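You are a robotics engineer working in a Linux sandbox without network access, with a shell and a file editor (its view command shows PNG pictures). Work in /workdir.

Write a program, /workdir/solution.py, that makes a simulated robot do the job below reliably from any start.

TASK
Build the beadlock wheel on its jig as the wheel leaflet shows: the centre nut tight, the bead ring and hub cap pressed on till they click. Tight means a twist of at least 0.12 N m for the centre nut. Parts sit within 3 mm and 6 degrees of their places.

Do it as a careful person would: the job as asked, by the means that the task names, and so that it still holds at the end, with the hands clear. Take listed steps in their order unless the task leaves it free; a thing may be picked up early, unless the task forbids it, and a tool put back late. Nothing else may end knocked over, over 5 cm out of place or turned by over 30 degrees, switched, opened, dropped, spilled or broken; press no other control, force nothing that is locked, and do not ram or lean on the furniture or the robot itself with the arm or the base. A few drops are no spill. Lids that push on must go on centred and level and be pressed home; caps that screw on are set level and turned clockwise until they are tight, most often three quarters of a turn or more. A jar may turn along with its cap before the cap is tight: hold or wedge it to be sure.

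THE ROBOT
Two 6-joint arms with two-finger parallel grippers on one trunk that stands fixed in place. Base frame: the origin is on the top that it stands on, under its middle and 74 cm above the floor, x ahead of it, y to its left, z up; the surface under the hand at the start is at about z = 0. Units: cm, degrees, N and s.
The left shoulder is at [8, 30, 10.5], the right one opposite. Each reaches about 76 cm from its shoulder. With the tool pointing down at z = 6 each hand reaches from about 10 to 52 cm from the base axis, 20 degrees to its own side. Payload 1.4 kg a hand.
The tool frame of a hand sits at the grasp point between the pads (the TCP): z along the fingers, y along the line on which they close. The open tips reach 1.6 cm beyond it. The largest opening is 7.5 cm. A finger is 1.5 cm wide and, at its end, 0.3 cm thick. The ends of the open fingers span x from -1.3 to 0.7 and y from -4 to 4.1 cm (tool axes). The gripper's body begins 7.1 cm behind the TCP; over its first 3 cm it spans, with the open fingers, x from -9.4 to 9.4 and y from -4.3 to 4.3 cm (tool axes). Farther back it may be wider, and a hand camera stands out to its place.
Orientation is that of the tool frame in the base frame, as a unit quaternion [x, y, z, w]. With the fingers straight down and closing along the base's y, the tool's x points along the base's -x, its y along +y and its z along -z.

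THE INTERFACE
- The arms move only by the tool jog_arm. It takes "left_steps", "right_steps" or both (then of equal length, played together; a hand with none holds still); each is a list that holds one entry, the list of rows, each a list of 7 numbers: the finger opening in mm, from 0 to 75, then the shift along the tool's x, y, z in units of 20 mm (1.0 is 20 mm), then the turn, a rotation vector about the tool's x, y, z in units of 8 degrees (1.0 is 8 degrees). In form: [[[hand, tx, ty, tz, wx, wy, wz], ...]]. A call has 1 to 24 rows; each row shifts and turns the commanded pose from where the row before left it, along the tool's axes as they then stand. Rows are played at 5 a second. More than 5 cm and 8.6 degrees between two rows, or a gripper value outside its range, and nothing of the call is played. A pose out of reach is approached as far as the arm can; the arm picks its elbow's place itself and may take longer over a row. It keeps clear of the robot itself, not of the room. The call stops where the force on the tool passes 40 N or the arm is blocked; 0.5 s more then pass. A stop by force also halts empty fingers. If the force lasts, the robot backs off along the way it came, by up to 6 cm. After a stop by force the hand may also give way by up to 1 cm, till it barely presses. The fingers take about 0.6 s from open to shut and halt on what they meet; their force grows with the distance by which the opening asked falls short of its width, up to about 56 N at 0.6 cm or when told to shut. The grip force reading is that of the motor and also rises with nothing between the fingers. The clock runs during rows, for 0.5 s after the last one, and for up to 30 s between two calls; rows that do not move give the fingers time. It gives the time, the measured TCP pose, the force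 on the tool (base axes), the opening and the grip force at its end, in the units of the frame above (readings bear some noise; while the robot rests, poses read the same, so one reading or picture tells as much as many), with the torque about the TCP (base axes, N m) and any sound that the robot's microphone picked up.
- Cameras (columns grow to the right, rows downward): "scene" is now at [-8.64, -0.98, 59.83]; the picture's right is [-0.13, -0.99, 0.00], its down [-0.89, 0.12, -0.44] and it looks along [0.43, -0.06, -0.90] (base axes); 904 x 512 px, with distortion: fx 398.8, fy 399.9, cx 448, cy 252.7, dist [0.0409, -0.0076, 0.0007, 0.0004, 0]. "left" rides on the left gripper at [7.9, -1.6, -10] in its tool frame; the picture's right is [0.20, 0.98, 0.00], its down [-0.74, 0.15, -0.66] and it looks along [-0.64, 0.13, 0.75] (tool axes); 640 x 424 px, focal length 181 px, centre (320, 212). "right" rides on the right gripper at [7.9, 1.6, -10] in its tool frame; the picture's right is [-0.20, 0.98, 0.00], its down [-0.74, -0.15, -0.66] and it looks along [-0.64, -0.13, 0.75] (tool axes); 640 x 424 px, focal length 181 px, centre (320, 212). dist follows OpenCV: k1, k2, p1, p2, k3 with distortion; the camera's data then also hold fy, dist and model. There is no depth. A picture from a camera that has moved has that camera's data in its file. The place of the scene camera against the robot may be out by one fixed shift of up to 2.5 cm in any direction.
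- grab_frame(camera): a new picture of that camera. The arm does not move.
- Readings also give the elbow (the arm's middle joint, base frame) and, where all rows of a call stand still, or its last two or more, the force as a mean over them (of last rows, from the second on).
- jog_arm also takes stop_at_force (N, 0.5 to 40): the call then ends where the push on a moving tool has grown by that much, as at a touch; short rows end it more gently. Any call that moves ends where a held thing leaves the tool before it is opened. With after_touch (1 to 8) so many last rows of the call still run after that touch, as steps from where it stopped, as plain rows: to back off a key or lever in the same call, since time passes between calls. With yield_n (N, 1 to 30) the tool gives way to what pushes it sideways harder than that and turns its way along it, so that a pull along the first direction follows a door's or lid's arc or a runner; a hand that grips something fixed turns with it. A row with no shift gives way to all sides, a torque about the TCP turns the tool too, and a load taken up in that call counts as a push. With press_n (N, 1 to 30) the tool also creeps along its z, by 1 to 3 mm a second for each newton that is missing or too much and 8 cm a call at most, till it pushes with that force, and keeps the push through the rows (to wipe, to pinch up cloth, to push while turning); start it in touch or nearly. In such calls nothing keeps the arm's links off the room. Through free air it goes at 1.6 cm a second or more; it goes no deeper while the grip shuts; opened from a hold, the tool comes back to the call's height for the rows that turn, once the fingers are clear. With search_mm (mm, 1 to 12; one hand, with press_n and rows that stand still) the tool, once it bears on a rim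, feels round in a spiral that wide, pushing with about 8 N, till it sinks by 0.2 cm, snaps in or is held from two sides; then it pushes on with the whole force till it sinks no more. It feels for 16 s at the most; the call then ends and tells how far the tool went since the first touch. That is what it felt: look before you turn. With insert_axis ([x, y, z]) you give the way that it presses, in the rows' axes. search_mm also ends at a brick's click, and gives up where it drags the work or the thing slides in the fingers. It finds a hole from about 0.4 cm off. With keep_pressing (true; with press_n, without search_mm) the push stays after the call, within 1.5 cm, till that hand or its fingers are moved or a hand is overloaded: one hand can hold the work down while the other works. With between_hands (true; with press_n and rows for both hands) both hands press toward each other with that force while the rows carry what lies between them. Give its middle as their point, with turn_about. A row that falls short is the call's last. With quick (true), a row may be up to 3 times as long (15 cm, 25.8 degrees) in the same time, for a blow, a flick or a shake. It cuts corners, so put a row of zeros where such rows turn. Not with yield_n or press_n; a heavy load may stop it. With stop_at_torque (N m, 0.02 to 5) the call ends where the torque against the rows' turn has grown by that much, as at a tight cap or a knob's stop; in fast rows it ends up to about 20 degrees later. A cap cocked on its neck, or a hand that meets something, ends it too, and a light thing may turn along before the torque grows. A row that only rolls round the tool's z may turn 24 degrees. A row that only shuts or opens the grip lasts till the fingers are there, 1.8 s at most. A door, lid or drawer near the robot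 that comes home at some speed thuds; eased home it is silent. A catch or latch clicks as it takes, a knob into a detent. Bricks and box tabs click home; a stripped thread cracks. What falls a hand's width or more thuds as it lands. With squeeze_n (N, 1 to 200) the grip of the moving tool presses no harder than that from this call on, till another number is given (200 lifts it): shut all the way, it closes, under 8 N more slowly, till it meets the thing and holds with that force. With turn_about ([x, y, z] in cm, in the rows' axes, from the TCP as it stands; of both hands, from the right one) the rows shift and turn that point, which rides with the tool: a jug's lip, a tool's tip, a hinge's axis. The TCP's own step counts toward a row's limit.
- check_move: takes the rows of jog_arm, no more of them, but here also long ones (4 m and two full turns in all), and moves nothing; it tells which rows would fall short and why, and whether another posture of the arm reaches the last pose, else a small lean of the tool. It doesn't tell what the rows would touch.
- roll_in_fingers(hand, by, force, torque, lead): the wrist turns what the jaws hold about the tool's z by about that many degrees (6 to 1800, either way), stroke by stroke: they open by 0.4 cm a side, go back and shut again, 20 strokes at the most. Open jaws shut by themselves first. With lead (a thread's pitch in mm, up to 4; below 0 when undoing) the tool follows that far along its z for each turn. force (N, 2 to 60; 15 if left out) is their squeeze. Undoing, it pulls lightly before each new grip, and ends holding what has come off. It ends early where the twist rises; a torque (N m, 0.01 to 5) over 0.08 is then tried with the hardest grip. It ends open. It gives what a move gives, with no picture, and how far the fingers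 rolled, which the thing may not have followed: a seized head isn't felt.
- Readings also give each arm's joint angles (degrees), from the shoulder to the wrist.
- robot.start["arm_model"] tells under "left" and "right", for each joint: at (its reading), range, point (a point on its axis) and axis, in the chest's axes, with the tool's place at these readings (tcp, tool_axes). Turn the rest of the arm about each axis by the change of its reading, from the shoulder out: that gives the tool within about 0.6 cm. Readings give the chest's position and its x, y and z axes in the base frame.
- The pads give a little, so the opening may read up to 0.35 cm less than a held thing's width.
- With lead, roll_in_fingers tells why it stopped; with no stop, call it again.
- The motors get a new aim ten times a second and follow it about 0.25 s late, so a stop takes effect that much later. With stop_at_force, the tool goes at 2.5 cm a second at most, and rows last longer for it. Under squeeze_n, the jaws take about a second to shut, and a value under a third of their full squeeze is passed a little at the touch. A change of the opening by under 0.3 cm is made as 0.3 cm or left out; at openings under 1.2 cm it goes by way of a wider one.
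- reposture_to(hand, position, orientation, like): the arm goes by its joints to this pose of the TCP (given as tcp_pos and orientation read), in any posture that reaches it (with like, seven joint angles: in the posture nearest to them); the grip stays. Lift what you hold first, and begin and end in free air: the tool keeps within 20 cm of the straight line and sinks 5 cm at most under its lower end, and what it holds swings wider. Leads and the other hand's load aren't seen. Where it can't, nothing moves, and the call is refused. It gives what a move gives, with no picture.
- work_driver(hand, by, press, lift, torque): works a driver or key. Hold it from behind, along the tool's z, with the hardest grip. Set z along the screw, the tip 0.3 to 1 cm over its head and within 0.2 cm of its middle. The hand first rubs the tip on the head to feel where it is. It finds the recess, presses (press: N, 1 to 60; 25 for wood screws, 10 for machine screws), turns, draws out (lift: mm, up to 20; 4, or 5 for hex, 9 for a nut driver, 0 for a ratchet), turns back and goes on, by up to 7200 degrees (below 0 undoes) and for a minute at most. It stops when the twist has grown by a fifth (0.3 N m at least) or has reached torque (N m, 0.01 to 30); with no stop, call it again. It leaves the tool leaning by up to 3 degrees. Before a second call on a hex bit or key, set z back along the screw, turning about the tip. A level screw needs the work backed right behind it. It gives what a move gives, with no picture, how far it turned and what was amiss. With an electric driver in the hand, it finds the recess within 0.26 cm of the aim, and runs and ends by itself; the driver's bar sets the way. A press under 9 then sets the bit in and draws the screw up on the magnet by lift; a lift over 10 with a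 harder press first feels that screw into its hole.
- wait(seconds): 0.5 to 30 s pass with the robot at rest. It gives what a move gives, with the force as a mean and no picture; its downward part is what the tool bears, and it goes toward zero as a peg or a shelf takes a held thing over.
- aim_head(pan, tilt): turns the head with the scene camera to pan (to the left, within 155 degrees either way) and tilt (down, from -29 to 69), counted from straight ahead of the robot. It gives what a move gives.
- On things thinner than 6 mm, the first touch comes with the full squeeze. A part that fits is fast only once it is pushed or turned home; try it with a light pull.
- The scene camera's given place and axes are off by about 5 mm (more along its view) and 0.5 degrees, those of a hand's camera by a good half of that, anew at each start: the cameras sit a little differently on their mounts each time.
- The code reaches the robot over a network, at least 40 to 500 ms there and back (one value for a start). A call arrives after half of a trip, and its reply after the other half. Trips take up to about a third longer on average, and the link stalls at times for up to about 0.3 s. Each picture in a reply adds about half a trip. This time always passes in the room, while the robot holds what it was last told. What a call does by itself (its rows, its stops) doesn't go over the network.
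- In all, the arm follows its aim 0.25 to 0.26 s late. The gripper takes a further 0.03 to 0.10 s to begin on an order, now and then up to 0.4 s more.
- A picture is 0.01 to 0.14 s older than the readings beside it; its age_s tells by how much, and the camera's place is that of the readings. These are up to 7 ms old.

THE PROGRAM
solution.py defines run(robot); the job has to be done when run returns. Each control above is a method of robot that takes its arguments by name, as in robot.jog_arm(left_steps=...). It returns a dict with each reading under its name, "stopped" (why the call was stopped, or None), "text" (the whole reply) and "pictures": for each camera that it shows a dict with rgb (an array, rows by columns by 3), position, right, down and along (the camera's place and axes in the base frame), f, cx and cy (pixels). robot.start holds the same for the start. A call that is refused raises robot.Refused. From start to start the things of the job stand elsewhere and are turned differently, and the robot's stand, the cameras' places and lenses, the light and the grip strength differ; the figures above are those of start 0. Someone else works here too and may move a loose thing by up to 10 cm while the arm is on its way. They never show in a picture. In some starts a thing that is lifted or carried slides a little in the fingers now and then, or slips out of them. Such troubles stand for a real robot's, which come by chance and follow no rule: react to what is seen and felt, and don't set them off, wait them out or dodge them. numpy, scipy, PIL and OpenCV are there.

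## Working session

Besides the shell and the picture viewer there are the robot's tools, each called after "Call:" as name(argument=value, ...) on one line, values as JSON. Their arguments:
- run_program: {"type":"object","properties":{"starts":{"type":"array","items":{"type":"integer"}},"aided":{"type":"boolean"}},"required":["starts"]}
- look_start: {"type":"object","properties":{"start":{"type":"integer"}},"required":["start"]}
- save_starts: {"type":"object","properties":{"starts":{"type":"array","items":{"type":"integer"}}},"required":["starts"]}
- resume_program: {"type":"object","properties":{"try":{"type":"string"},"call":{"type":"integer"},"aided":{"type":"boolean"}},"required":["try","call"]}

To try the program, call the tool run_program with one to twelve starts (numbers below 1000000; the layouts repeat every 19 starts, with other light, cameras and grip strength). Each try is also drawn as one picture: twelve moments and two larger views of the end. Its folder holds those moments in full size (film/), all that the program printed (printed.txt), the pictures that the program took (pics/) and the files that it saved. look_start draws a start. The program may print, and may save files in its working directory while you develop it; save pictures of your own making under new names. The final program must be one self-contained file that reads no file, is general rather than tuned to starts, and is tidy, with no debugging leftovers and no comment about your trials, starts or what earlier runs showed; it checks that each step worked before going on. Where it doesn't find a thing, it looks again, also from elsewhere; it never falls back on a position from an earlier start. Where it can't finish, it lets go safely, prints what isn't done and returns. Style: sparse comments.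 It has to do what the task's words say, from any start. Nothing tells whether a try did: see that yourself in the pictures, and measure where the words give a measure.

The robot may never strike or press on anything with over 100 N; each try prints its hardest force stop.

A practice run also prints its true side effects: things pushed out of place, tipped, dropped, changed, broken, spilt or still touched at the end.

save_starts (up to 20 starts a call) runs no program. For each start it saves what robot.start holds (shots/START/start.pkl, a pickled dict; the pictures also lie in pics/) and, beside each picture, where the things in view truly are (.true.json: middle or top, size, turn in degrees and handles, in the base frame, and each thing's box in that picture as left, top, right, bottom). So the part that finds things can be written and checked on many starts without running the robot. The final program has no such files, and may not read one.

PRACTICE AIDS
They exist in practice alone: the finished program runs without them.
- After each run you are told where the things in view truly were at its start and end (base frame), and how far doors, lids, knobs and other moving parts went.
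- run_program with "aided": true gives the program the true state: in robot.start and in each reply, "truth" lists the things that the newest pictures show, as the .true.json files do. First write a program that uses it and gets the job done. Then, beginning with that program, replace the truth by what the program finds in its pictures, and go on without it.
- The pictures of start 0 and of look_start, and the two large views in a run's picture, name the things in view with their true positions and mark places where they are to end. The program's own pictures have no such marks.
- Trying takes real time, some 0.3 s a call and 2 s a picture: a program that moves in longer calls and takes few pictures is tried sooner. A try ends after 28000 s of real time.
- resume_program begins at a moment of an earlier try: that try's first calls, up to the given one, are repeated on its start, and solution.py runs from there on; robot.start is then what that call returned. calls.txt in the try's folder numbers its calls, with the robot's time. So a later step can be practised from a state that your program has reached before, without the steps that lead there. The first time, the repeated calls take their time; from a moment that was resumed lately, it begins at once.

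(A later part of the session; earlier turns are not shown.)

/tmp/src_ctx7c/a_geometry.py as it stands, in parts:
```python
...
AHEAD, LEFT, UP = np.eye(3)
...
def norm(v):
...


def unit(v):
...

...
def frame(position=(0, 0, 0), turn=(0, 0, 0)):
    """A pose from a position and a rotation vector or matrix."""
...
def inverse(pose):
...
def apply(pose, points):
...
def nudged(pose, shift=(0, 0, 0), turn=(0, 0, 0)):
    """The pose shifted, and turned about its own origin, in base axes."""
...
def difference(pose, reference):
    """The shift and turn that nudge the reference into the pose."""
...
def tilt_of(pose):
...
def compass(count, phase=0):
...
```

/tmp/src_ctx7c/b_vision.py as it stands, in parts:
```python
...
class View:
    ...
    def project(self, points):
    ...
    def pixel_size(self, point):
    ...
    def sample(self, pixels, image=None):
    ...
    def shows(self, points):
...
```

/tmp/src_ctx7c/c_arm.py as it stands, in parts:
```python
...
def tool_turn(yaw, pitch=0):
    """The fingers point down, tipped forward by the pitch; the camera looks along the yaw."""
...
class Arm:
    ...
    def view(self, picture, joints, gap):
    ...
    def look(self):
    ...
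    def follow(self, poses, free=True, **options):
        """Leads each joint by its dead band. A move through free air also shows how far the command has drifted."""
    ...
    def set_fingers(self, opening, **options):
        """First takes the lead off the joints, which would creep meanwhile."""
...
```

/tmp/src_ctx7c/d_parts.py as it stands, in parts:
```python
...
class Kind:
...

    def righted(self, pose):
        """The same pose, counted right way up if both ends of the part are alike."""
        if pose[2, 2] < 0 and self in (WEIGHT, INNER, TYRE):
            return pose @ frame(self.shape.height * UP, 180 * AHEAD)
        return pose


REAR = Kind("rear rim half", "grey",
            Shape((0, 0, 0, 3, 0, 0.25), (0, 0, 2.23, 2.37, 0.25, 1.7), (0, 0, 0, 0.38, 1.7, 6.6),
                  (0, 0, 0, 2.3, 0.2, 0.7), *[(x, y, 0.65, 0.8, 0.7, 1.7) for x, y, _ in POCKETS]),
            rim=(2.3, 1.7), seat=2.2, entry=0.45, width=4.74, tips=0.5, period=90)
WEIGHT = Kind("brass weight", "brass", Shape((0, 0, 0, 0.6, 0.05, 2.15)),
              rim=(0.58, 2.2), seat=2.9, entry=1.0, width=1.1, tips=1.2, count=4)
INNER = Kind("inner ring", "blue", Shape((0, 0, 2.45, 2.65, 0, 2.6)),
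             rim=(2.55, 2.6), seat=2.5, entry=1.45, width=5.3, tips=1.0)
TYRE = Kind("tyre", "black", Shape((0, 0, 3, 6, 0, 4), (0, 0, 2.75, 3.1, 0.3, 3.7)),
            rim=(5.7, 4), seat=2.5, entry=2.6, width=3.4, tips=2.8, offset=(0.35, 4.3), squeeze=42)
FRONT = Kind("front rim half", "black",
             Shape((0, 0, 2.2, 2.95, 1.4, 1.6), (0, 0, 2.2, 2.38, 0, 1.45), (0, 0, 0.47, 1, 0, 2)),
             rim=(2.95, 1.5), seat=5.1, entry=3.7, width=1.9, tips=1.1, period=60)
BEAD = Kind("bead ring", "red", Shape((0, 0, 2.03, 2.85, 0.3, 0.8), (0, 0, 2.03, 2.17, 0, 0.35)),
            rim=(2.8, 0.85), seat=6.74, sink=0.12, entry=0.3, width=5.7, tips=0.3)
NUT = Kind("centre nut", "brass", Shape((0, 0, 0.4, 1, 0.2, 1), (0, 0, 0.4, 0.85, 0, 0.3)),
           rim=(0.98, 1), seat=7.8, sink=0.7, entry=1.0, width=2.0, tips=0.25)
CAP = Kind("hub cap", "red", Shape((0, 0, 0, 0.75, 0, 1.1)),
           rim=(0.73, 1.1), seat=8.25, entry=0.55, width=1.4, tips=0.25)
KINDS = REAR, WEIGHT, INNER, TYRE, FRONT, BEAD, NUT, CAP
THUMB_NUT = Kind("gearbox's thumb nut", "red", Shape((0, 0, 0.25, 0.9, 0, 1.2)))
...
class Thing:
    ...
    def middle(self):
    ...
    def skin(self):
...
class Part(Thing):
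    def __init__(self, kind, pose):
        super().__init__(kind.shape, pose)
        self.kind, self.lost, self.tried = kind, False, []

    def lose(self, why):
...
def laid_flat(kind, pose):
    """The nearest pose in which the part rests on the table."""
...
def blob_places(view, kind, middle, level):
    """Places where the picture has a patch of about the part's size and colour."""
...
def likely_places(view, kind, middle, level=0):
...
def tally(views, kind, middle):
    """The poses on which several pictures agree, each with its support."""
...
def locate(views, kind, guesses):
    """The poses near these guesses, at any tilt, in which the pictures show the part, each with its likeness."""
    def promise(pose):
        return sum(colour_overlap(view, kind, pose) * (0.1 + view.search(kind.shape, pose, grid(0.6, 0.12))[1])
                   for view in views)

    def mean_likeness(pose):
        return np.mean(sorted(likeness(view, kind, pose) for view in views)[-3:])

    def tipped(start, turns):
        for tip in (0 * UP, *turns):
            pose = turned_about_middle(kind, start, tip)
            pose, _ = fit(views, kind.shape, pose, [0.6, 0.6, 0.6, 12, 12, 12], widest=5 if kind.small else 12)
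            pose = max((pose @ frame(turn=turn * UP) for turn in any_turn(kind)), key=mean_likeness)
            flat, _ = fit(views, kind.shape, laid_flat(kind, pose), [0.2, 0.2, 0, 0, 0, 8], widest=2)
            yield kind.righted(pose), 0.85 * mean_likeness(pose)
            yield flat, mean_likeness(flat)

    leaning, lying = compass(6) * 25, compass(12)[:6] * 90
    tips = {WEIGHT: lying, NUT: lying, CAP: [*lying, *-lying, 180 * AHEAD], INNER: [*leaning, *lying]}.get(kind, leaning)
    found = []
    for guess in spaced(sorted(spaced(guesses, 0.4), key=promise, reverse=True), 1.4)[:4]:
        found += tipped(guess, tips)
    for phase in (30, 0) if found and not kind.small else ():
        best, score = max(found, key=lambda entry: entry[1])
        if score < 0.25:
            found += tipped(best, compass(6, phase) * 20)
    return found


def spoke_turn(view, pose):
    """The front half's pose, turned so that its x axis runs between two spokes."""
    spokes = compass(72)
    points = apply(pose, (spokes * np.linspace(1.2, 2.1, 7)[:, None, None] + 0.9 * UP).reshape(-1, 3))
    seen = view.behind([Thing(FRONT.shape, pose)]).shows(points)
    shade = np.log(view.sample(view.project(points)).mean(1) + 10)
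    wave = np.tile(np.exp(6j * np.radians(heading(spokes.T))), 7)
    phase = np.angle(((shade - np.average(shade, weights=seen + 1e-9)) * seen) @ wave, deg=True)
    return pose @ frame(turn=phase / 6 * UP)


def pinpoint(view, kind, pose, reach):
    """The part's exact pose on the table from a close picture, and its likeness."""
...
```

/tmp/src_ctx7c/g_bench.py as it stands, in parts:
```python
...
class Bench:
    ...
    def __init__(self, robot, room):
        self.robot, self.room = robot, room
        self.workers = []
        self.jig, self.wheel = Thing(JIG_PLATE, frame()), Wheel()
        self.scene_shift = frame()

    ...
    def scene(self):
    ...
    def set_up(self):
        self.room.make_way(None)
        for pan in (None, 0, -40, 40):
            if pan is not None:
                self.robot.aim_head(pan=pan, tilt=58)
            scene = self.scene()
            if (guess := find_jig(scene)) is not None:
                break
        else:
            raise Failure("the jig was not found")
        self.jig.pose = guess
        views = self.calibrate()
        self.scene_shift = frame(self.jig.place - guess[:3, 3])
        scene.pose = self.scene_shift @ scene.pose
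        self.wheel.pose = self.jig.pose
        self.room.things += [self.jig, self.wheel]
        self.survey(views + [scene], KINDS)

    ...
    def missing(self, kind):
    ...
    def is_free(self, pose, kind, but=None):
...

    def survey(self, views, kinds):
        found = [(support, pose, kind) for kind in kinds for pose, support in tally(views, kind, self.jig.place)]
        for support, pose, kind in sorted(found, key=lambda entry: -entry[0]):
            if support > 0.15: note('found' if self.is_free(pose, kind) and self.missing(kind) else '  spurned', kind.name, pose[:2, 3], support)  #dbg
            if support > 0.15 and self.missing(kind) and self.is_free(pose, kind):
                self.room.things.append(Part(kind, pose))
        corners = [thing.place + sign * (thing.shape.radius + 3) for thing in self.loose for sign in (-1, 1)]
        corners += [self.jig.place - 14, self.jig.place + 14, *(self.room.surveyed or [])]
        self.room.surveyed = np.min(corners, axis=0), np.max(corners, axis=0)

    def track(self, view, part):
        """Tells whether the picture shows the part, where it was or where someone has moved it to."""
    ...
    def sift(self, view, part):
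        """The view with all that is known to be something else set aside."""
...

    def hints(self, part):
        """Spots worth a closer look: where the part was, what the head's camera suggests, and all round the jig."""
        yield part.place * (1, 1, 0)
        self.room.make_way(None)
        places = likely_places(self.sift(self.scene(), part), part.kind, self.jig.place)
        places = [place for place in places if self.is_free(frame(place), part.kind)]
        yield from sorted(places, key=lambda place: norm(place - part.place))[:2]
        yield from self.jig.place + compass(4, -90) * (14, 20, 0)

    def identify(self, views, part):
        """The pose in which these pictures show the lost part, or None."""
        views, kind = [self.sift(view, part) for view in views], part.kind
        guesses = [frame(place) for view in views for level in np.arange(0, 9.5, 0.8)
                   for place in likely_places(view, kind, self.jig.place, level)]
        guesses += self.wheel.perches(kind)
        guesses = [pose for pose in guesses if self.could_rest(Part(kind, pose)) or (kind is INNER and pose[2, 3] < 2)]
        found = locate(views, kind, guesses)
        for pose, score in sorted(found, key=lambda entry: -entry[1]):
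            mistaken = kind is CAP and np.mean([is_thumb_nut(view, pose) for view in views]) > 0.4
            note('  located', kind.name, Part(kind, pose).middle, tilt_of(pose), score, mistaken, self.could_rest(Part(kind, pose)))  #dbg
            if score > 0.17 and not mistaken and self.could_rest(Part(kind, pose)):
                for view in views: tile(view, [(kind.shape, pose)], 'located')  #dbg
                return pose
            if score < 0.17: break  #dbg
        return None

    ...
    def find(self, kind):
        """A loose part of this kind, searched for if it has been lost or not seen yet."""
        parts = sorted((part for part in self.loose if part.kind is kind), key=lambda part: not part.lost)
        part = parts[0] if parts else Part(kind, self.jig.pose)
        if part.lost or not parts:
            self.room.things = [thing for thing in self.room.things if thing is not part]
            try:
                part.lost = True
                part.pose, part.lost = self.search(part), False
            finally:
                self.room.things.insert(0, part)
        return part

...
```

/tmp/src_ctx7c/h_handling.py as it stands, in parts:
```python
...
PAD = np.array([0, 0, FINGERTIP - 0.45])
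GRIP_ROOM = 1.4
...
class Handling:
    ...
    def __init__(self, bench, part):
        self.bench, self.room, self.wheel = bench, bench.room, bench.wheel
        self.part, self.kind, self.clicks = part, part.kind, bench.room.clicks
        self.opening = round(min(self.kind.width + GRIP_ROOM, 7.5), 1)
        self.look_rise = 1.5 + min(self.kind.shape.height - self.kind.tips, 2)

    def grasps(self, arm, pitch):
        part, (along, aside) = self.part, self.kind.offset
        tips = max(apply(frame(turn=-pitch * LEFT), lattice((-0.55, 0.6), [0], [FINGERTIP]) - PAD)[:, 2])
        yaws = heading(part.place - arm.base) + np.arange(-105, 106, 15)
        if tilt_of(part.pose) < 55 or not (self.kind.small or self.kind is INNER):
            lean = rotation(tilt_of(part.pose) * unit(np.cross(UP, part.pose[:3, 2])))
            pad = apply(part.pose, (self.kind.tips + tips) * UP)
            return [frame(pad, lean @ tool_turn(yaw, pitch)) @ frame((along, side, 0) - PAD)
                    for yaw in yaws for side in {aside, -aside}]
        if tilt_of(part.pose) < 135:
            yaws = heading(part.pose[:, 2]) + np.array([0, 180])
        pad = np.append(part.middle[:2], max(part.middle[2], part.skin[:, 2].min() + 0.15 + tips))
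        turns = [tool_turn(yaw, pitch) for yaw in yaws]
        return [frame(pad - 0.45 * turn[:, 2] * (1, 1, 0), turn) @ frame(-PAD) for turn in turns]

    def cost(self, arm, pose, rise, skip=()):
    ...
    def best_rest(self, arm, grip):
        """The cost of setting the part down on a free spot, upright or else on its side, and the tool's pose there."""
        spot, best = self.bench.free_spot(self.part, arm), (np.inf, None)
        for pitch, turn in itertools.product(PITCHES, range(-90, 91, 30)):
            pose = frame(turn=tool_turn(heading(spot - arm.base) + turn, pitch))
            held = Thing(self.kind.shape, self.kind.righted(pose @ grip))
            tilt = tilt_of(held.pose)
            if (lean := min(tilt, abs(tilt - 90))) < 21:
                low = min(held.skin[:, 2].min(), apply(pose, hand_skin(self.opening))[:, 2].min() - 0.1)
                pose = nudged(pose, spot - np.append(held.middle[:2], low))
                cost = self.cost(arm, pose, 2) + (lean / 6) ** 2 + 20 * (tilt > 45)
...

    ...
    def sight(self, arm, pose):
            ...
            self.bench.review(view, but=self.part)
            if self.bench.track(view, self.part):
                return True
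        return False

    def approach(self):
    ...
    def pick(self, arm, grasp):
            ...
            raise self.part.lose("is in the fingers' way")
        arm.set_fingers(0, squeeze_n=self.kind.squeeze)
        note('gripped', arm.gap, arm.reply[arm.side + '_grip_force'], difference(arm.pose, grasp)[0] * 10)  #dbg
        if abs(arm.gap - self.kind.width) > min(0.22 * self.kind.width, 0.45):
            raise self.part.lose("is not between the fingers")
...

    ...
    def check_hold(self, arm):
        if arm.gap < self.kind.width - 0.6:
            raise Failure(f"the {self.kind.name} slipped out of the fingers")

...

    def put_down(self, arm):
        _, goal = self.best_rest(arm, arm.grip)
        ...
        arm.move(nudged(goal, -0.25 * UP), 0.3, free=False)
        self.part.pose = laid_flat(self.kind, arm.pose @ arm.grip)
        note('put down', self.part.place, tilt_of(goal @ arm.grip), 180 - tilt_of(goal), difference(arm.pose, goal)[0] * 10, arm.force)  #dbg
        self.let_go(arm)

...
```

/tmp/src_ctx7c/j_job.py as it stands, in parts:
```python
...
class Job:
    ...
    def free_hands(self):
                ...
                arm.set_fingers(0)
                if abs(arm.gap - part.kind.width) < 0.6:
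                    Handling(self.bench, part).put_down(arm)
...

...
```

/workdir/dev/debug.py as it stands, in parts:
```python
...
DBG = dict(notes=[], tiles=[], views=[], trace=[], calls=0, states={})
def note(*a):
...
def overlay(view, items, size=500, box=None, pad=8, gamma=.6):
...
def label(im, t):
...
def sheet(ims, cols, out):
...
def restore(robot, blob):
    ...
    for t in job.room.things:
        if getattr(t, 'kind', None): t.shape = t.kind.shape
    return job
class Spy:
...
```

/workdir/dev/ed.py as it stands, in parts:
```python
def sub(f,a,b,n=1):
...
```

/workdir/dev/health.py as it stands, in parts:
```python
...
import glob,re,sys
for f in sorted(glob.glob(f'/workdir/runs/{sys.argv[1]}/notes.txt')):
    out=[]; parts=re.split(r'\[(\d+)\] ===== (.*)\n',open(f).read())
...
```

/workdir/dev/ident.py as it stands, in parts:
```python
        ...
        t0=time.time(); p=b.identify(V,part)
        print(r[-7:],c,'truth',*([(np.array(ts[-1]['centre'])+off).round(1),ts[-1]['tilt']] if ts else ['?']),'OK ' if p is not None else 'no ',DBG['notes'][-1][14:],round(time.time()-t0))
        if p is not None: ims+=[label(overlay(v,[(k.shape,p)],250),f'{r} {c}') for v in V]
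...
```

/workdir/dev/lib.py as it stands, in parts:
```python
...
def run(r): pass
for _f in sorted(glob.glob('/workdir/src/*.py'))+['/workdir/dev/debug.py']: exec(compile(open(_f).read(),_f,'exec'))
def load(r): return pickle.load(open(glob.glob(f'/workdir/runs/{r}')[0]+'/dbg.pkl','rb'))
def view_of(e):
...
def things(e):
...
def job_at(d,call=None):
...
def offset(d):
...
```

View /workdir/v/a.png

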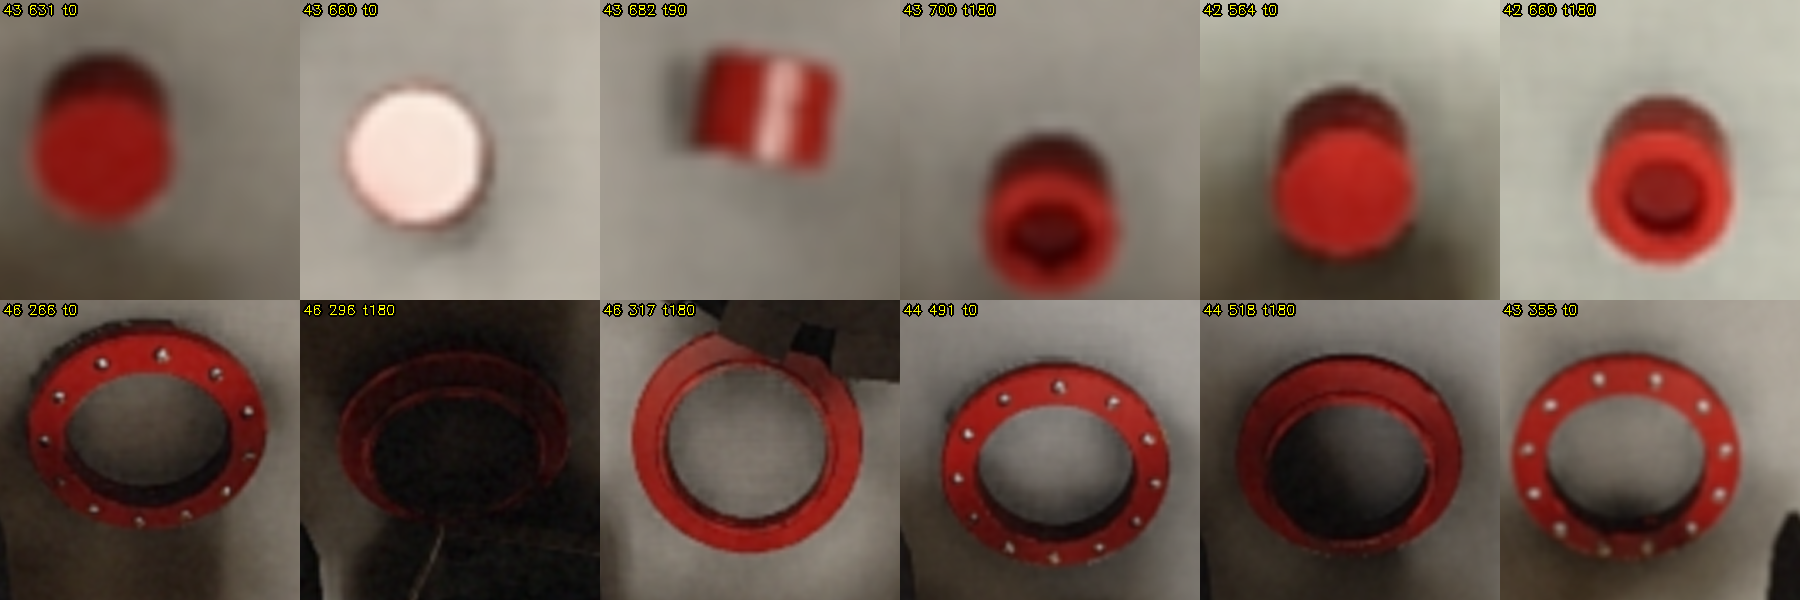

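```bash
cd /workdir/dev && cat > t.py <<'E'
from lib import *
ims=[]
for r,lo,nm in (('042_start48',352,'centre nut'),('042_start45',497,'hub cap'),('042_start42',745,'hub cap')):
    d=load(r); off=offset(d); E=[e for e in d['views'] if e['call']>=lo and e['side']][:8]
    t=[t for e in E for t in things(e) if t['name']==nm][0]
    for e in E:
        v=view_of(e)
        p=np.array(t['centre'])+off; u=v.project(p[None])[0]
        ims.append(label(overlay(v,[],230,box=(*u,3.2/v.pixel_size(p)),gamma=.7),f"{r[-2:]} {e['call']} t{t['tilt']} d{norm(v.eye-p):.0f}"))
sheet(ims,8,'/workdir/v/a.png')
E
python3 t.py
```

```text
(no output)
```

View /workdir/v/a.png

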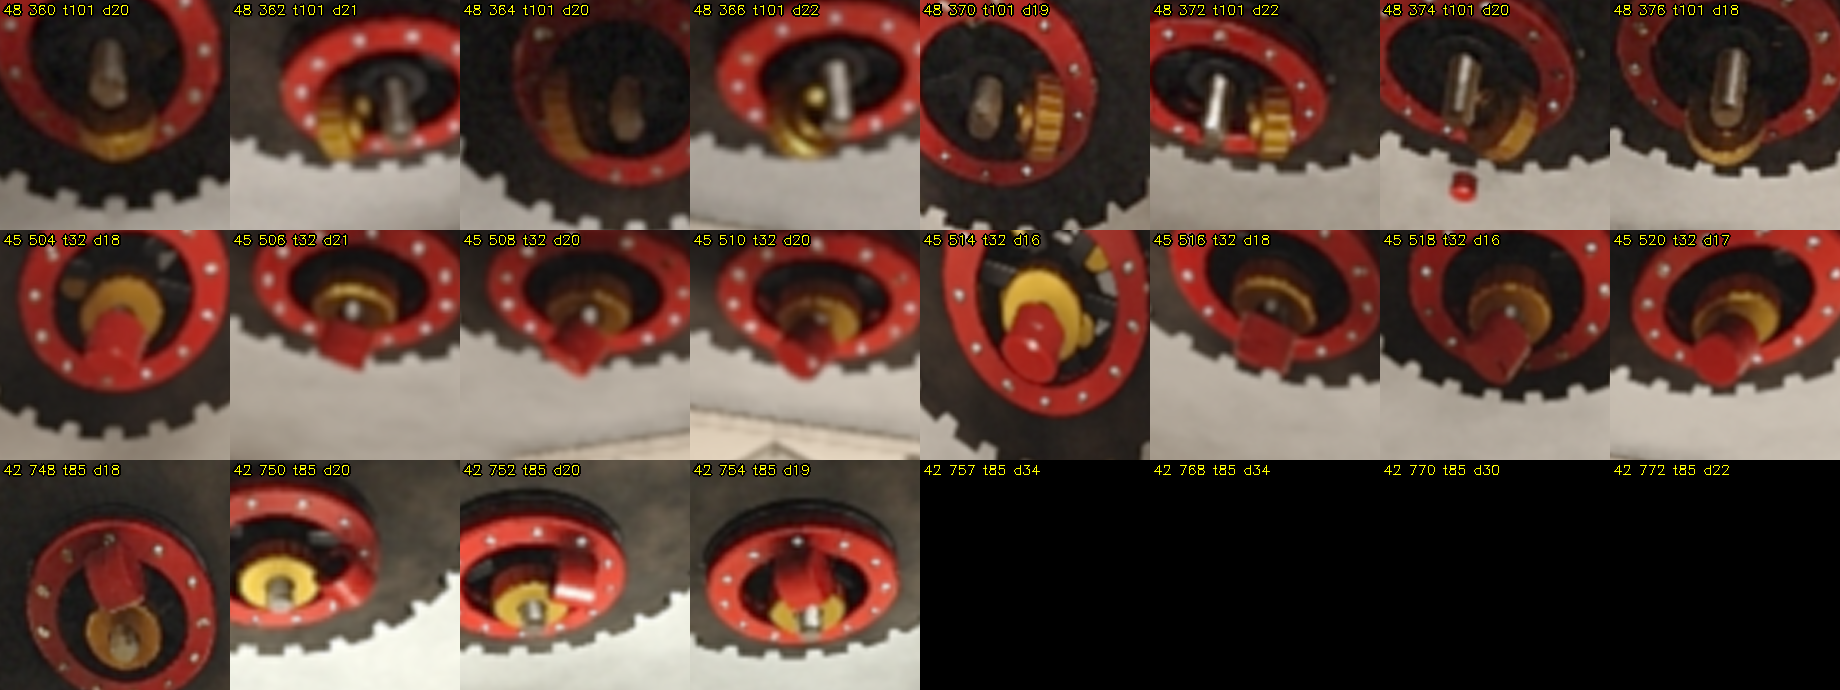

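```bash
cd /workdir && grep -H "STOP.*left the tool" runs/0[234]*/notes.txt | sed -E 's#runs/##; s#/notes.txt##; s/STOP stopped in//; s/: the held.*measured one//' | cut -c1-75; sed -n 1,200p dev/ed.py; cat dev/mock.py
```

```text
024_start2:[194]  row 6 (left hand) [32.13 10.71  8.27] [-0.3  1.3 -0.3] [ 
025_start4:[115]  row 7 (right hand) [37.57  0.22  9.18] [-2.2  0.  -0.8] [
026_start8:[112]  row 14 (right hand) [38.61 -1.36  9.82] [ 1.3 -0.2  0. ] 
034_start17:[267]  row 3 (left hand) [32.39 24.94  5.78] [0.7 0.7 0.9] [-0.
035_start29:[207]  row 11 (left hand) [36.17  9.14 14.96] [-0.8  0.1 -0.3] 
035_start29:[253]  row 5 (left hand) [17.99 12.45  6.15] [ 0.8 -0.8  0.5] [
036_start20:[98]  row 6 (right hand) [ 30.11 -24.04   7.03] [0.3 0.5 0.2] [
036_start20:[189]  row 10 (right hand) [ 33.98 -33.94  14.34] [-0.8  0.4 -0
037_start26:[198]  row 8 (left hand) [38.11 17.37  8.68] [-1.2  1.6 -1.2] [
037_start26:[221]  row 8 (left hand) [38.71 15.19 11.95] [-1.8  1.7 -0.6] [
037_start26:[244]  row 7 (left hand) [33.84 13.21 14.64] [ 0.4  0.1 -0.1] [
037_start34:[177]  row 9 (right hand) [31.33 -2.97 10.61] [-1.6 -1.1 -0.4] 
037_start36:[98]  row 7 (right hand) [ 30.07 -10.15   7.01] [-0.6 -0.3 -1.5
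039_start47:[151]  row 14 (right hand) [31.13 -5.81 11.94] [-0.4 -0.8 -1.6]
042_start44:[692]  row 2 (left hand) [23.81  0.49  9.36] [-0.1 -0.9  2.5] [
042_start46:[77]  row 8 (right hand) [31.49 -0.49 11.3 ] [0.4 0.  0.1] [ 0.
def sub(f,a,b,n=1):
    f='/workdir/'+f; s=open(f).read(); assert a in s,(f,a); assert n!=1 or s.count(a)==1,('many',f,a); open(f,'w').write(s.replace(a,b))
from lib import *
import lib, json
NM={'tyre':'crawler tyre'}
class Mock:
    class Refused(Exception): pass
    def __init__(s,i):
        s.start=pickle.load(open(f'/workdir/shots/{i}/start.pkl','rb')); s.r=dict(s.start); s.n=0; s.width=0
        s.k={d:Kinematics(s.start['arm_model'][d],frame(s.start['chest position'])) for d in ('left','right')}; s.p={d:s.k[d].tool for d in s.k}
    def check_move(s,**k): s.checks+=1; return dict(text='')
    checks=0
    def jog_arm(s,left_steps=None,right_steps=None,**o):
        d='left' if left_steps else 'right'; DBG['calls']+=1
        for r in (left_steps or right_steps)[0]:
            assert norm(np.array(r[1:4]))*2<5 and norm(np.array(r[4:]))*8<8.6
            s.p[d]=s.p[d]@frame(np.array(r[1:4])*2,np.array(r[4:])*8); s.n+=1
        q=s.k[d].solve(s.p[d]); s.r.update({d+'_tcp_pos':s.p[d][:3,3],d+'_orientation':Rotation.from_matrix(s.p[d][:3,:3]).as_quat(),d+'_joint angles':np.insert(q,2,0),d+'_finger_gap':max(r[0]/10,s.width)})
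        return dict(s.r)
def make(i):
    m=Mock(i); job=Job(m); b=job.bench; T={}
    for c in ('scene','left','right'):
        for t in json.load(open(f'/workdir/shots/{i}/pics/000_{c}.true.json'))['things']: T[t['name'],tuple(t['centre'])]=t
    tr=next(t['centre'] for t in T.values() if t['name']=='gearbox leaflet'); J=frame([tr[0]-33.85,tr[1]-49.5,0])
    for a in job.room.arms: job.room.park(a)
    b.jig.pose=b.wheel.pose=J; b.workers=[a for a in job.room.arms if b.viewpoints(a,J[:3,3]+UP,10)]; job.room.things+=[b.jig,b.wheel]
    lib.tally=lambda v,k,m,*a:[(frame([*t['centre'][:2],0],(t['yaw'])*UP),1) for t in T.values() if t['name']==NM.get(k.name,k.name)]
    b.survey([],KINDS); return m,job
if __name__=='__main__':
  for i in map(int,sys.argv[1:] or range(19)):
    m,job=make(i); b,room=job.bench,job.room; out=[]; t=time.time()
    for k in KINDS:
        for part in [p for p in b.loose if p.kind is k]:
          for _ in range(3):
            try:
                h=Handling(b,part); arm,g,direct=h.plan(b.workers); c=float(DBG['notes'][-1].split(' pitch')[0].split()[-1]); room.make_way(arm); arm.opening=7.5; m.width=0
                cl=room.elbow_room(apply(g,hand_skin(h.opening)),[part])
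                room.travel(arm,nudged(g,h.look_rise*UP)); room.slide(arm,g); m.width=k.width; arm.set_fingers(0); lw=room.leeway(arm,g); arm.load=part; arm.grip=inverse(arm.pose)@part.pose
                out.append(f"{k.name[:2]}:{arm.side[0]}{np.degrees(np.arcsin(-g[2,0])):.0f}"+(f"c{c:.0f}" if c>5 else '')+(f"!{cl:.1f}" if cl<1 else '')+(f"L{lw:.1f}" if lw<4.5 else ''))
                if not direct: h.put_down(arm); out.append(f'->{part.place[:2].round()}'); continue
                seat=h.best_seat(arm,arm.grip)[1]; goal=b.wheel.pose@seat@inverse(arm.grip); room.travel(arm,nudged(goal,(k.entry+.6)*UP)); arm.move(goal); arm.load=None; room.things.remove(part); b.wheel.add(k,seat); room.rise(arm)
            except Failure as e: out.append(f'{k.name}: {e}'); arm.load=None
            break
    print(i,''.join(a.side[0] for a in b.workers),*out,m.n,m.checks,round(time.time()-t))
```

```bash
cd /workdir/dev && cat > t.py <<'E'
from lib import *
R={}
for r in sorted(glob.glob('/workdir/runs/0[34][2679]_*/dbg.pkl')):
    r=r.split('/')[-2]; d=load(r)
    if 0 not in d['states']: continue
    off=offset(d); c1=sorted(d['states'])[1]; b=job_at(d,c1).bench
    V=[view_of(e) for e in d['views'] if e['call']<=c1 and e['side']]
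    tn=np.array([b.jig.place+(12.95,33,0),b.jig.place+(12.95,38,0)])
    T=[(p,s) for p,s in tally(V,THUMB_NUT,b.jig.place) if b.is_free(p,THUMB_NUT)]
    print(r[-11:],b.missing(CAP),*[f"{norm(tn-p[:3,3]).argmin()}:{norm(tn-p[:3,3]).min():.1f}/{s:.2f}" for p,s in T],'| blobs',*[sorted(round(x,1) for v in V for p in blob_places(v,CAP,b.jig.place,0) if (x:=float(norm(p-t)))<2.5)[::3] for t in tn])
E
time python3 t.py
```

```text
036_start20 0 1:0.2/0.18 | blobs [0.5] [0.4, 1.6]
036_start25 0 0:1.0/0.33 1:1.2/0.31 1:1.1/0.11 | blobs [0.8, 1.0, 1.4] [0.8, 1.1, 1.5]
036_start30 0 1:0.4/0.21 0:0.3/0.26 1:1.7/0.11 | blobs [0.5, 0.6] [0.5, 1.0, 1.7]
036_start32 0 0:0.3/0.30 1:0.6/0.22 | blobs [0.4, 0.8, 1.0] [0.8, 1.1, 2.1]
036_start35 0 0:0.4/0.33 1:0.4/0.24 | blobs [0.6, 0.7, 1.1] [0.7, 0.8, 1.3]
036_start37 0 0:0.8/0.27 1:0.9/0.24 | blobs [0.8, 0.9, 1.0] [0.9, 1.1, 1.4]
037_start23 0 0:0.3/0.28 1:0.4/0.22 | blobs [0.3, 0.4, 0.8] [0.5, 1.1, 1.5]
037_start24 0 0:35.1/0.19 0:1.3/0.28 1:1.6/0.21 | blobs [1.4, 1.5] [1.7, 1.7, 2.1]
037_start26 0 0:0.6/0.27 1:0.5/0.22 1:1.3/0.16 | blobs [0.4, 0.6, 0.9] [0.5, 0.9, 1.4]
037_start27 0 0:1.0/0.16 1:1.0/0.26 0:0.8/0.20 | blobs [0.8, 1.0, 1.2] [1.1, 1.1, 1.2]
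037_start31 0 0:38.9/0.18 0:0.3/0.30 1:0.3/0.26 1:1.2/0.13 | blobs [0.4, 0.5, 0.8] [0.5, 0.5, 0.9]
037_start33 0 0:33.0/0.21 0:0.6/0.24 1:0.6/0.24 0:0.4/0.18 | blobs [0.6, 0.6, 0.7] [0.4, 0.7, 0.8, 1.5]
037_start34 0 0:0.4/0.30 1:0.6/0.27 | blobs [0.5, 0.7, 0.8] [0.7, 0.7, 0.8, 2.1]
037_start36 0 0:0.3/0.28 1:0.3/0.28 0:42.5/0.18 | blobs [0.4, 0.5, 0.7] [0.3, 0.6, 0.7, 1.3]
039_start38 0 0:0.6/0.24 1:0.9/0.22 | blobs [0.7, 0.8] [0.8, 0.9, 1.5]
039_start40 0 0:1.0/0.23 1:1.1/0.24 0:35.3/0.13 | blobs [1.0, 1.0] [1.1, 1.2, 1.8]
039_start41 0 0:0.7/0.28 1:0.9/0.29 | blobs [0.6, 0.7, 0.8] [0.7, 0.8, 1.0, 2.1]
039_start47 0 0:0.4/0.30 1:0.5/0.27 | blobs [0.4, 0.5, 0.6] [0.4, 0.6, 0.8, 1.8]
039_start49 0 1:0.3/0.26 0:0.1/0.29 | blobs [0.3, 0.4] [0.4, 1.4]
039_start53 0 0:0.7/0.22 1:0.7/0.20 | blobs [0.5, 0.7, 0.8] [0.6, 0.8]
042_start42 0 0:0.2/0.33 1:0.3/0.27 | blobs [0.1, 0.5, 0.6] [0.3, 0.7, 1.0]
042_start43 0 0:1.4/0.31 1:1.5/0.25 | blobs [1.4, 1.4, 1.5] [1.6, 1.7, 2.1]
042_start44 0 0:1.0/0.35 1:1.2/0.31 0:23.5/0.08 | blobs [0.5, 0.9, 1.4] [0.8, 1.1, 1.4]
042_start45 0 0:0.6/0.28 1:0.7/0.25 | blobs [0.6, 0.6, 0.8] [0.7, 0.8, 0.9, 1.4]
042_start46 0 0:0.7/0.31 1:0.9/0.28 0:29.8/0.17 | blobs [0.7, 0.9, 1.1] [0.8, 1.0, 1.1, 2.3]
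042_start48 0 0:0.4/0.31 1:0.4/0.28 1:1.7/0.14 | blobs [0.4, 0.6, 0.8] [0.4, 0.7, 1.1]
real	0m47.966s
user	0m45.313s
sys	0m1.671s
```

```bash
cd /workdir/dev && cat > t.py <<'E'
from lib import *
def mark(view, kind, pose):
    def shade(points): return np.log(view.sample(view.project(apply(pose, points))).sum(-1) + 30)
    if kind is CAP:
        return shade(compass(12)*0.58+1.1*UP).mean()-shade(compass(12)*0.28+1.1*UP).mean()
    spokes=compass(96)
    return max(abs(np.fft.fft(shade(spokes*r+0.88*UP))[12])/48 for r in (2.35,2.45,2.55))
out=[]
for r in sorted(glob.glob('/workdir/runs/0[34][2679]_*/dbg.pkl')):
    r=r.split('/')[-2]; d=load(r)
    if 0 not in d['states']: continue
    off=offset(d)
    for e in d['views']:
        if not e['side']: continue
        v=None
        for t in things(e):
            k={'hub cap':CAP,'bead ring':BEAD}.get(t['name'])
            if k is None or t['centre'][2]>0.7 or 5<t['tilt']<175: continue
            p=(np.array(t['centre'])+off)*(1,1,0)
            if norm(e['pose'][:3,3]-p)>28: continue
            v=v or view_of(e)
            if v.shows(apply(frame(p),k.shape.skin)).mean()<.9: continue
            pose,s=pinpoint(v,k,frame(p),0.8)
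            if s>.17: out.append((k is CAP,t['tilt']>90,norm(v.eye-p),mark(v,k,pose),s,r,e['call']))
pickle.dump(out,open('/tmp/marks.pkl','wb'))
for cap in (0,1):
  for up in (0,1):
    for lo,hi in ((0,18),(18,23),(23,28)):
        m=[o[3] for o in out if o[0]==cap and o[1]==up and lo<o[2]<=hi]
        if m: print('cap' if cap else 'ring','down' if up else 'up',hi,len(m),np.percentile(m,[0,2,10,50,90,98,100]).round(3).tolist())
E
time python3 t.py
```

```text
ring up 18 73 [0.057, 0.072, 0.124, 0.224, 0.287, 0.315, 0.338]
ring up 23 58 [0.057, 0.06, 0.102, 0.185, 0.241, 0.271, 0.275]
ring up 28 165 [0.032, 0.05, 0.103, 0.195, 0.25, 0.274, 0.297]
ring down 18 4 [0.02, 0.02, 0.021, 0.023, 0.026, 0.026, 0.027]
ring down 28 4 [0.021, 0.021, 0.021, 0.035, 0.059, 0.062, 0.063]
cap up 18 82 [-0.155, -0.115, -0.043, -0.004, 0.018, 0.053, 0.086]
cap up 23 150 [-0.089, -0.065, -0.039, -0.005, 0.036, 0.08, 0.329]
cap up 28 248 [-0.278, -0.067, -0.039, -0.001, 0.056, 0.121, 0.198]
cap down 18 9 [0.503, 0.505, 0.513, 0.62, 0.673, 0.735, 0.75]
cap down 28 1 [0.799, 0.799, 0.799, 0.799, 0.799, 0.799, 0.799]
real	2m9.562s
user	2m8.034s
sys	0m0.661s
```

```bash
cd /workdir/dev
cat > t.py <<'E'
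from lib import *
out=[]
for r in sorted(glob.glob('/workdir/runs/0[34][2679]_*/dbg.pkl')):
    r=r.split('/')[-2]; d=load(r)
    if 0 not in d['states']: continue
    off=offset(d)
    for e in d['views']:
        if not e['side']: continue
        for t in things(e):
            if t['name']!='bead ring' or (t['centre'][2]>0.7 and t['tilt']<90) or 5<t['tilt']<175: continue
            p=np.array(t['centre'])+off-.45*UP
            if norm(e['pose'][:3,3]-p)>32: continue
            v=view_of(e)
            if v.shows(apply(frame(p),BEAD.shape.skin)).mean()<.6: continue
            pose,s=pinpoint(v,BEAD,frame(p),0.8)
            P=apply(pose,(compass(96)*np.array([2.3,2.38,2.45,2.52,2.6])[:,None,None]+.88*UP))
            if s>.14: out.append((t['tilt']>90,norm(v.eye-p),v.sample(v.project(P)),v.shows(P[2]),s,r,e['call']))
pickle.dump(out,open('/tmp/marks.pkl','wb'))
E
python3 t.py; cat > t2.py <<'E'
import pickle,numpy as np
out=pickle.load(open('/tmp/marks.pkl','rb'))
def spec(x): return np.abs(np.fft.rfft(x))/48
F=dict(gr=lambda c:spec(np.log((c[2,:,1]+10)/(c[2,:,0]+10)))[12],
 ratio=lambda c:(lambda s:s[12]/s[7:18].mean())(spec(np.log((c[2,:,1]+10)/(c[2,:,0]+10)))),
 ratio_g=lambda c:(lambda s:s[12]/s[7:18].mean())(spec(np.log((c[2,:,1]+10)))),
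 frac=lambda c:(lambda s:s[12]/s[7:18].mean())(spec((c[2,:,1]+10)/(c[2].sum(1)+30))))
for n,f in F.items():
  for up in (0,1):
    for lo,hi in ((0,18),(18,32)):
        m=[f(o[2]) for o in out if o[0]==up and lo<o[1]<=hi]
        print(n,'down' if up else 'up',hi,len(m),np.percentile(m,[0,2,10,50,90,98,100]).round(3).tolist())
E
python3 t2.py
```

```text
gr up 18 82 [0.093, 0.101, 0.251, 0.437, 0.526, 0.572, 0.604]
gr up 32 463 [0.04, 0.144, 0.233, 0.427, 0.547, 0.592, 0.644]
gr down 18 40 [0.001, 0.003, 0.004, 0.013, 0.032, 0.036, 0.037]
gr down 32 50 [0.004, 0.005, 0.006, 0.013, 0.035, 0.045, 0.055]
ratio up 18 82 [1.818, 2.171, 3.529, 5.691, 7.174, 8.087, 8.611]
ratio up 32 463 [1.601, 2.781, 3.57, 6.629, 7.62, 8.021, 8.752]
ratio down 18 40 [0.066, 0.156, 0.361, 0.923, 1.484, 2.046, 2.195]
ratio down 32 50 [0.179, 0.243, 0.369, 0.925, 1.666, 1.715, 1.89]
ratio_g up 18 82 [0.367, 0.666, 3.255, 5.043, 6.609, 7.272, 7.581]
ratio_g up 32 463 [0.853, 1.735, 3.222, 6.043, 6.982, 7.412, 8.028]
ratio_g down 18 40 [0.2, 0.204, 0.266, 0.882, 1.817, 1.963, 2.218]
ratio_g down 32 50 [0.07, 0.127, 0.405, 0.926, 1.324, 1.546, 1.567]
frac up 18 82 [1.812, 2.183, 3.682, 5.962, 7.259, 8.273, 8.603]
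frac up 32 463 [1.319, 2.787, 3.559, 6.659, 7.605, 8.056, 8.779]
frac down 18 40 [0.077, 0.168, 0.375, 0.927, 1.399, 1.786, 2.223]
frac down 32 50 [0.18, 0.199, 0.458, 0.927, 1.59, 1.812, 2.074]
```

```bash
cd /workdir/dev && cat > t.py <<'E'
from ed import sub
f='src/d_parts.py'
sub(f,'''    def righted(self, pose):
        """The same pose, counted right way up if both ends of the part are alike."""
        if pose[2, 2] < 0 and self in (WEIGHT, INNER, TYRE):
            return pose @ frame(self.shape.height * UP, 180 * AHEAD)
        return pose
''','''    def reversed(self, pose):
        return pose @ frame(self.shape.height * UP, 180 * AHEAD)

    def righted(self, pose):
        """The same pose, counted right way up if both ends of the part are alike."""
        return self.reversed(pose) if pose[2, 2] < 0 and self in (WEIGHT, INNER, TYRE) else pose
''')
sub(f,'width=4.74, tips=0.5,','width=4.74, tips=0.62,')
sub(f,'''        self.kind, self.lost, self.tried = kind, False, []
''','''        self.kind, self.tried = kind, []
        self.lost = self.tumbled = False

    @property
    def toppled(self):
        return tilt_of(self.pose) > 55 and self.kind is not TYRE

    @property
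    def waist(self):
        """The centre of its widest circle, across which it is taken when it has toppled."""
        return apply(self.pose, self.shape.tubes[0, 4:].mean() * UP)

    @property
    def width(self):
        return 2 * self.shape.radius if self.toppled and not self.kind.small else self.kind.width
''')
sub(f,'''    leaning, lying = compass(6) * 25, compass(12)[:6] * 90
    tips = {WEIGHT: lying, NUT: lying, CAP: [*lying, *-lying, 180 * AHEAD], INNER: [*leaning, *lying]}.get(kind, leaning)
''','''    leaning, lying = compass(6) * 25, compass(12)[:6] * 90
    tips = [*leaning, *(lying if kind.small or kind is INNER else [180 * AHEAD] if kind is FRONT else [])]
''')
sub(f,'''def spoke_turn(view, pose):''','''def right_way_round(views, kind, pose):
    """The pose, or its reverse: the hub cap has a hole in its foot, and the bead ring twelve bolts on its top."""
    votes = 0
    for view in views if kind in (BEAD, CAP) else ():
        facing = unit(view.eye - pose[:3, 3]) @ pose[:3, 2]
        radii = np.array([2.45, 2.45] if kind is BEAD else [0.58, 0.28])
        circles = apply(pose, compass(96) * radii[:, None, None] + kind.rim[1] * (facing > 0) * UP)
        if abs(facing) > 0.5 and view.shows(circles[0]).mean() > 0.8:
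            outer, inner = np.log(view.sample(view.project(circles)) + 10)
            if kind is BEAD:
                top = abs(np.fft.fft(outer[:, 1] - outer[:, 0])[12]) / 48 > 0.07
            else:
                top = (outer - inner)[:, 0].mean() < 0.3
            votes += 1 if top == (facing > 0) else -1
    return pose if votes >= 0 else kind.reversed(pose)


def spoke_turn(view, pose):''')
f='src/g_bench.py'
sub(f,'''        self.workers = []
        self.jig, self.wheel''','''        self.workers, self.strangers = [], []
        self.jig, self.wheel''')
sub(f,'''        self.survey(views + [scene], KINDS)''','''        self.survey(views + [scene])''')
sub(f,'''    def survey(self, views, kinds):
        found = [(support, pose, kind) for kind in kinds for''','''    def survey(self, views):
        found = [(support, pose, kind) for kind in KINDS for''')
sub(f,'''        corners = [thing.place + sign''','''        if not self.missing(CAP):
            places = [pose[:3, 3] for pose, _ in tally(views, THUMB_NUT, self.jig.place)]
            self.strangers = [place for place in places if all(norm(place - part.place) > 6 for part in self.loose)]
        corners = [thing.place + sign''')
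sub(f,'''self.jig.place + 14, *(self.room.surveyed or [])]''','''self.jig.place + 14]''')
sub(f,'''        places = [place for place in places if self.is_free(frame(place), part.kind)]''','''        places = [place for place in places if self.is_free(frame(place), part.kind)]''')
sub(f,'''    def hints(self, part):''','''    def suspects(self, view, kind, level=0):
        return [place for place in likely_places(view, kind, self.jig.place, level)
                if all(norm(place - stranger) > 2.5 for stranger in self.strangers)]

    def hints(self, part):''')
sub(f,'''likely_places(self.sift(self.scene(), part), part.kind, self.jig.place)''','''self.suspects(self.sift(self.scene(), part), part.kind)''')
sub(f,'''for place in likely_places(view, kind, self.jig.place, level)]
        guesses +=''','''for place in self.suspects(view, kind, level)]
        guesses +=''')
sub(f,'''#dbg
                return pose
            if score < 0.17''','''#dbg
                note('  way round', tilt_of(right_way_round(views, kind, pose)))  #dbg
                return right_way_round(views, kind, pose)
            if score < 0.17''')
sub(f,'''                part.lost = True
                part.pose''','''                part.lost = part.tumbled = True
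                part.pose''')
f='src/h_handling.py'
sub(f,'min(self.kind.width + GRIP_ROOM','min(part.width + GRIP_ROOM')
sub(f,'''        self.look_rise = 1.5 + min(self.kind.shape.height - self.kind.tips, 2)
''','''        self.look_rise = 1.5 + min(self.kind.shape.height - self.kind.tips, 2)
        self.rolls_over = part.toppled and self.kind in (REAR, FRONT, BEAD)
''')
sub(f,'if tilt_of(part.pose) < 55 or not (self.kind.small or self.kind is INNER):','if not part.toppled:')
sub(f,'''        pad = np.append(part.middle[:2], max(part.middle[2], part.skin[:, 2].min() + 0.15 + tips))
        turns = [tool_turn(yaw, pitch) for yaw in yaws]
        return [frame(pad - 0.45 * turn[:, 2] * (1, 1, 0), turn) @ frame(-PAD) for turn in turns]
''','''        pad = np.append(part.waist[:2], max(part.waist[2], part.skin[:, 2].min() + 0.1 + tips))
        turns = [tool_turn(yaw, pitch) for yaw in yaws]
        return [frame(pad - 0.45 * self.kind.small * turn[:, 2] * (1, 1, 0), turn) @ frame(-PAD) for turn in turns]
''')
sub(f,'if (lean := min(tilt, abs(tilt - 90))) < 21:','if (lean := tilt / 6 if self.rolls_over else min(tilt, abs(tilt - 90))) < 21:')
sub(f,'arm.set_fingers(0, squeeze_n=self.kind.squeeze)','arm.set_fingers(0, squeeze_n=8 if self.rolls_over else self.kind.squeeze)')
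sub(f,'if abs(arm.gap - self.kind.width) > min(0.22 * self.kind.width, 0.45):','if abs(arm.gap - self.part.width) > min(0.22 * self.part.width, 0.45):')
sub(f,'if arm.gap < self.kind.width - 0.6:','if arm.gap < self.part.width - 0.6:')
sub(f,'''            if self.bench.track(view, self.part):
                return True''','''            if self.bench.track(view, self.part):
                if self.part.tumbled:
                    self.part.pose = right_way_round([self.bench.sift(view, self.part)], self.kind, self.part.pose)
                return True''')
sub(f,'''        self.part.pose = laid_flat(self.kind, arm.pose @ arm.grip)
''','''        self.part.pose = laid_flat(self.kind, self.roll_over(arm) if self.rolls_over else arm.pose @ arm.grip)
''')
sub(f,'''    def put_down(self, arm):''','''    def roll_over(self, arm):
        """Rolls the part on its edge, swivelling between the pads, till it will settle upright. Returns its pose."""
        held, poses = Part(self.kind, arm.pose @ arm.grip), []
        hinge = held.waist
        while tilt_of(held.pose) > 30 or not poses:
            foot = frame(min(held.skin, key=lambda point: point[2]))
            held.pose = foot @ frame(turn=5 * unit(np.cross(held.pose[:3, 2], UP))) @ inverse(foot) @ held.pose
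            poses.append(nudged(arm.pose, held.waist - hinge - 0.5 * UP))
        arm.follow(poses, free=False)
        note('rolled', difference(arm.pose, poses[-1])[0] * 10, arm.force, arm.gap); arm.look()  #dbg
        return held.pose

    def put_down(self, arm):''')
sub('src/j_job.py','abs(arm.gap - part.kind.width) < 0.6','abs(arm.gap - part.width) < 0.6')
sub('dev/mock.py','b.survey([],KINDS)','b.survey([])')
sub('dev/debug.py',"        if getattr(t, 'kind', None): t.shape = t.kind.shape\n","        if getattr(t, 'kind', None): t.shape = t.kind.shape; t.__dict__.setdefault('tumbled', False)\n    job.bench.__dict__.setdefault('strangers', [job.bench.jig.place + (13, y, 0) for y in (33, 38)])\n")
E
python3 t.py && grep -n "opening\|rolls_over" ../src/h_handling.py
```

```text
17:        self.opening = round(min(part.width + GRIP_ROOM, 7.5), 1)
19:        self.rolls_over = part.toppled and self.kind in (REAR, FRONT, BEAD)
42:        leeway, points = self.room.leeway(arm, pose), apply(pose, hand_skin(self.opening))
75:            if (lean := tilt / 6 if self.rolls_over else min(tilt, abs(tilt - 90))) < 21:
76:                low = min(held.skin[:, 2].min(), apply(pose, hand_skin(self.opening))[:, 2].min() - 0.1)
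125:            arm.opening, expected = min(self.opening + 2.5, 7.5), part.place
136:        arm.opening = self.opening
145:        arm.set_fingers(0, squeeze_n=8 if self.rolls_over else self.kind.squeeze)
265:        self.part.pose = laid_flat(self.kind, self.roll_over(arm) if self.rolls_over else arm.pose @ arm.grip)
```

```bash
cd /workdir/dev && cat > t.py <<'E'
from ed import sub
f='src/h_handling.py'
sub(f,'''        self.rolls_over = part.toppled and self.kind in (REAR, FRONT, BEAD)
''','''
    @property
    def rolls_over(self):
        return self.part.toppled and self.kind in (REAR, FRONT, BEAD)
''')
sub('dev/ident.py',"DBG['notes'][-1][14:]","[n for n in DBG['notes'] if 'located' in n][-1][14:],p is not None and round(tilt_of(p))")
E
python3 t.py; time python3 ident.py '042*' 'cap|nut|bead' 3 2>&1 | sed -E 's/ +/ /g' | cut -c1-130
```

```text
start42 327 truth [22.8 -0.9 7.1] 0 OK bead ring [22.83 -0.97 7.41] 7.06 0.37 False True 7 22
start42 412 truth [25.7 -4.9 7. ] 0 OK centre nut [25.88 -4.9 7.03] 8.46 0.35 False True 8 15
start42 588 truth [ 17.7 -10.6 0.6] 180 OK hub cap [ 17.77 -10.58 0.55] 0.00 0.18 False True 180 12
start43 320 truth [24. 3. 7.2] 4 OK bead ring [24.04 3.07 7.5 ] 6.98 0.39 False True 7 22
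start43 339 truth [24.2 3.4 7.1] 0 OK bead ring [24.3 3.35 7.37] 6.83 0.34 False True 7 23
start43 432 truth [24.1 3.7 7.1] 4 OK bead ring [24.15 3.66 7.45] 2.70 0.28 False True 3 25
start44 516 truth [ 35.1 -11.1 0.5] 180 OK bead ring [ 35.36 -10.75 0.4 ] 0.00 0.51 False True 180 21
start44 599 truth [24.5 -0.6 7.2] 180 OK bead ring [24.51 -0.55 7.59] 6.42 0.27 False True 174 23
start44 623 truth [24.5 -0.5 7.3] 180 OK bead ring [24.51 -0.47 7.56] 5.63 0.32 False True 174 23
start45 257 truth [40.9 -2.5 0.5] 0 OK bead ring [40.96 -2.6 0.4 ] 0.00 0.45 False True 0 22
start45 324 truth [28.5 -0.9 7. ] 0 OK centre nut [28.54 -0.79 6.98] 8.00 0.28 False True 8 15
start45 510 truth [30.6 3.5 8.9] 32 no hub cap [47.29 4.59 0.42] 111.10 0.12 False False False 12
start46 292 truth [34.7 -4.8 0.5] 180 OK bead ring [34.66 -4.85 0.4 ] 0.00 0.31 False True 0 25
start46 314 truth [34.6 -4.8 0.5] 180 OK bead ring [34.54 -4.83 0.4 ] 0.00 0.46 False True 180 22
start46 399 truth [30.1 3.4 7.3] 180 OK bead ring [30.1 3.56 7.67] 5.03 0.20 False True 175 32
start48 366 truth [30.6 -0.9 7.7] 101 no centre nut [31.84 -0.01 7. ] 25.64 0.05 False True False 15
start48 376 truth [30.6 -0.9 7.7] 101 no centre nut [30.73 -0.95 7.82] 92.18 0.12 False True False 15
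start48 386 truth [30.6 -0.9 7.7] 101 no centre nut [30.95 -0.6 7.65] 92.72 0.07 False True False 15
real	6m7.799s
user	6m4.432s
sys	0m1.200s
```

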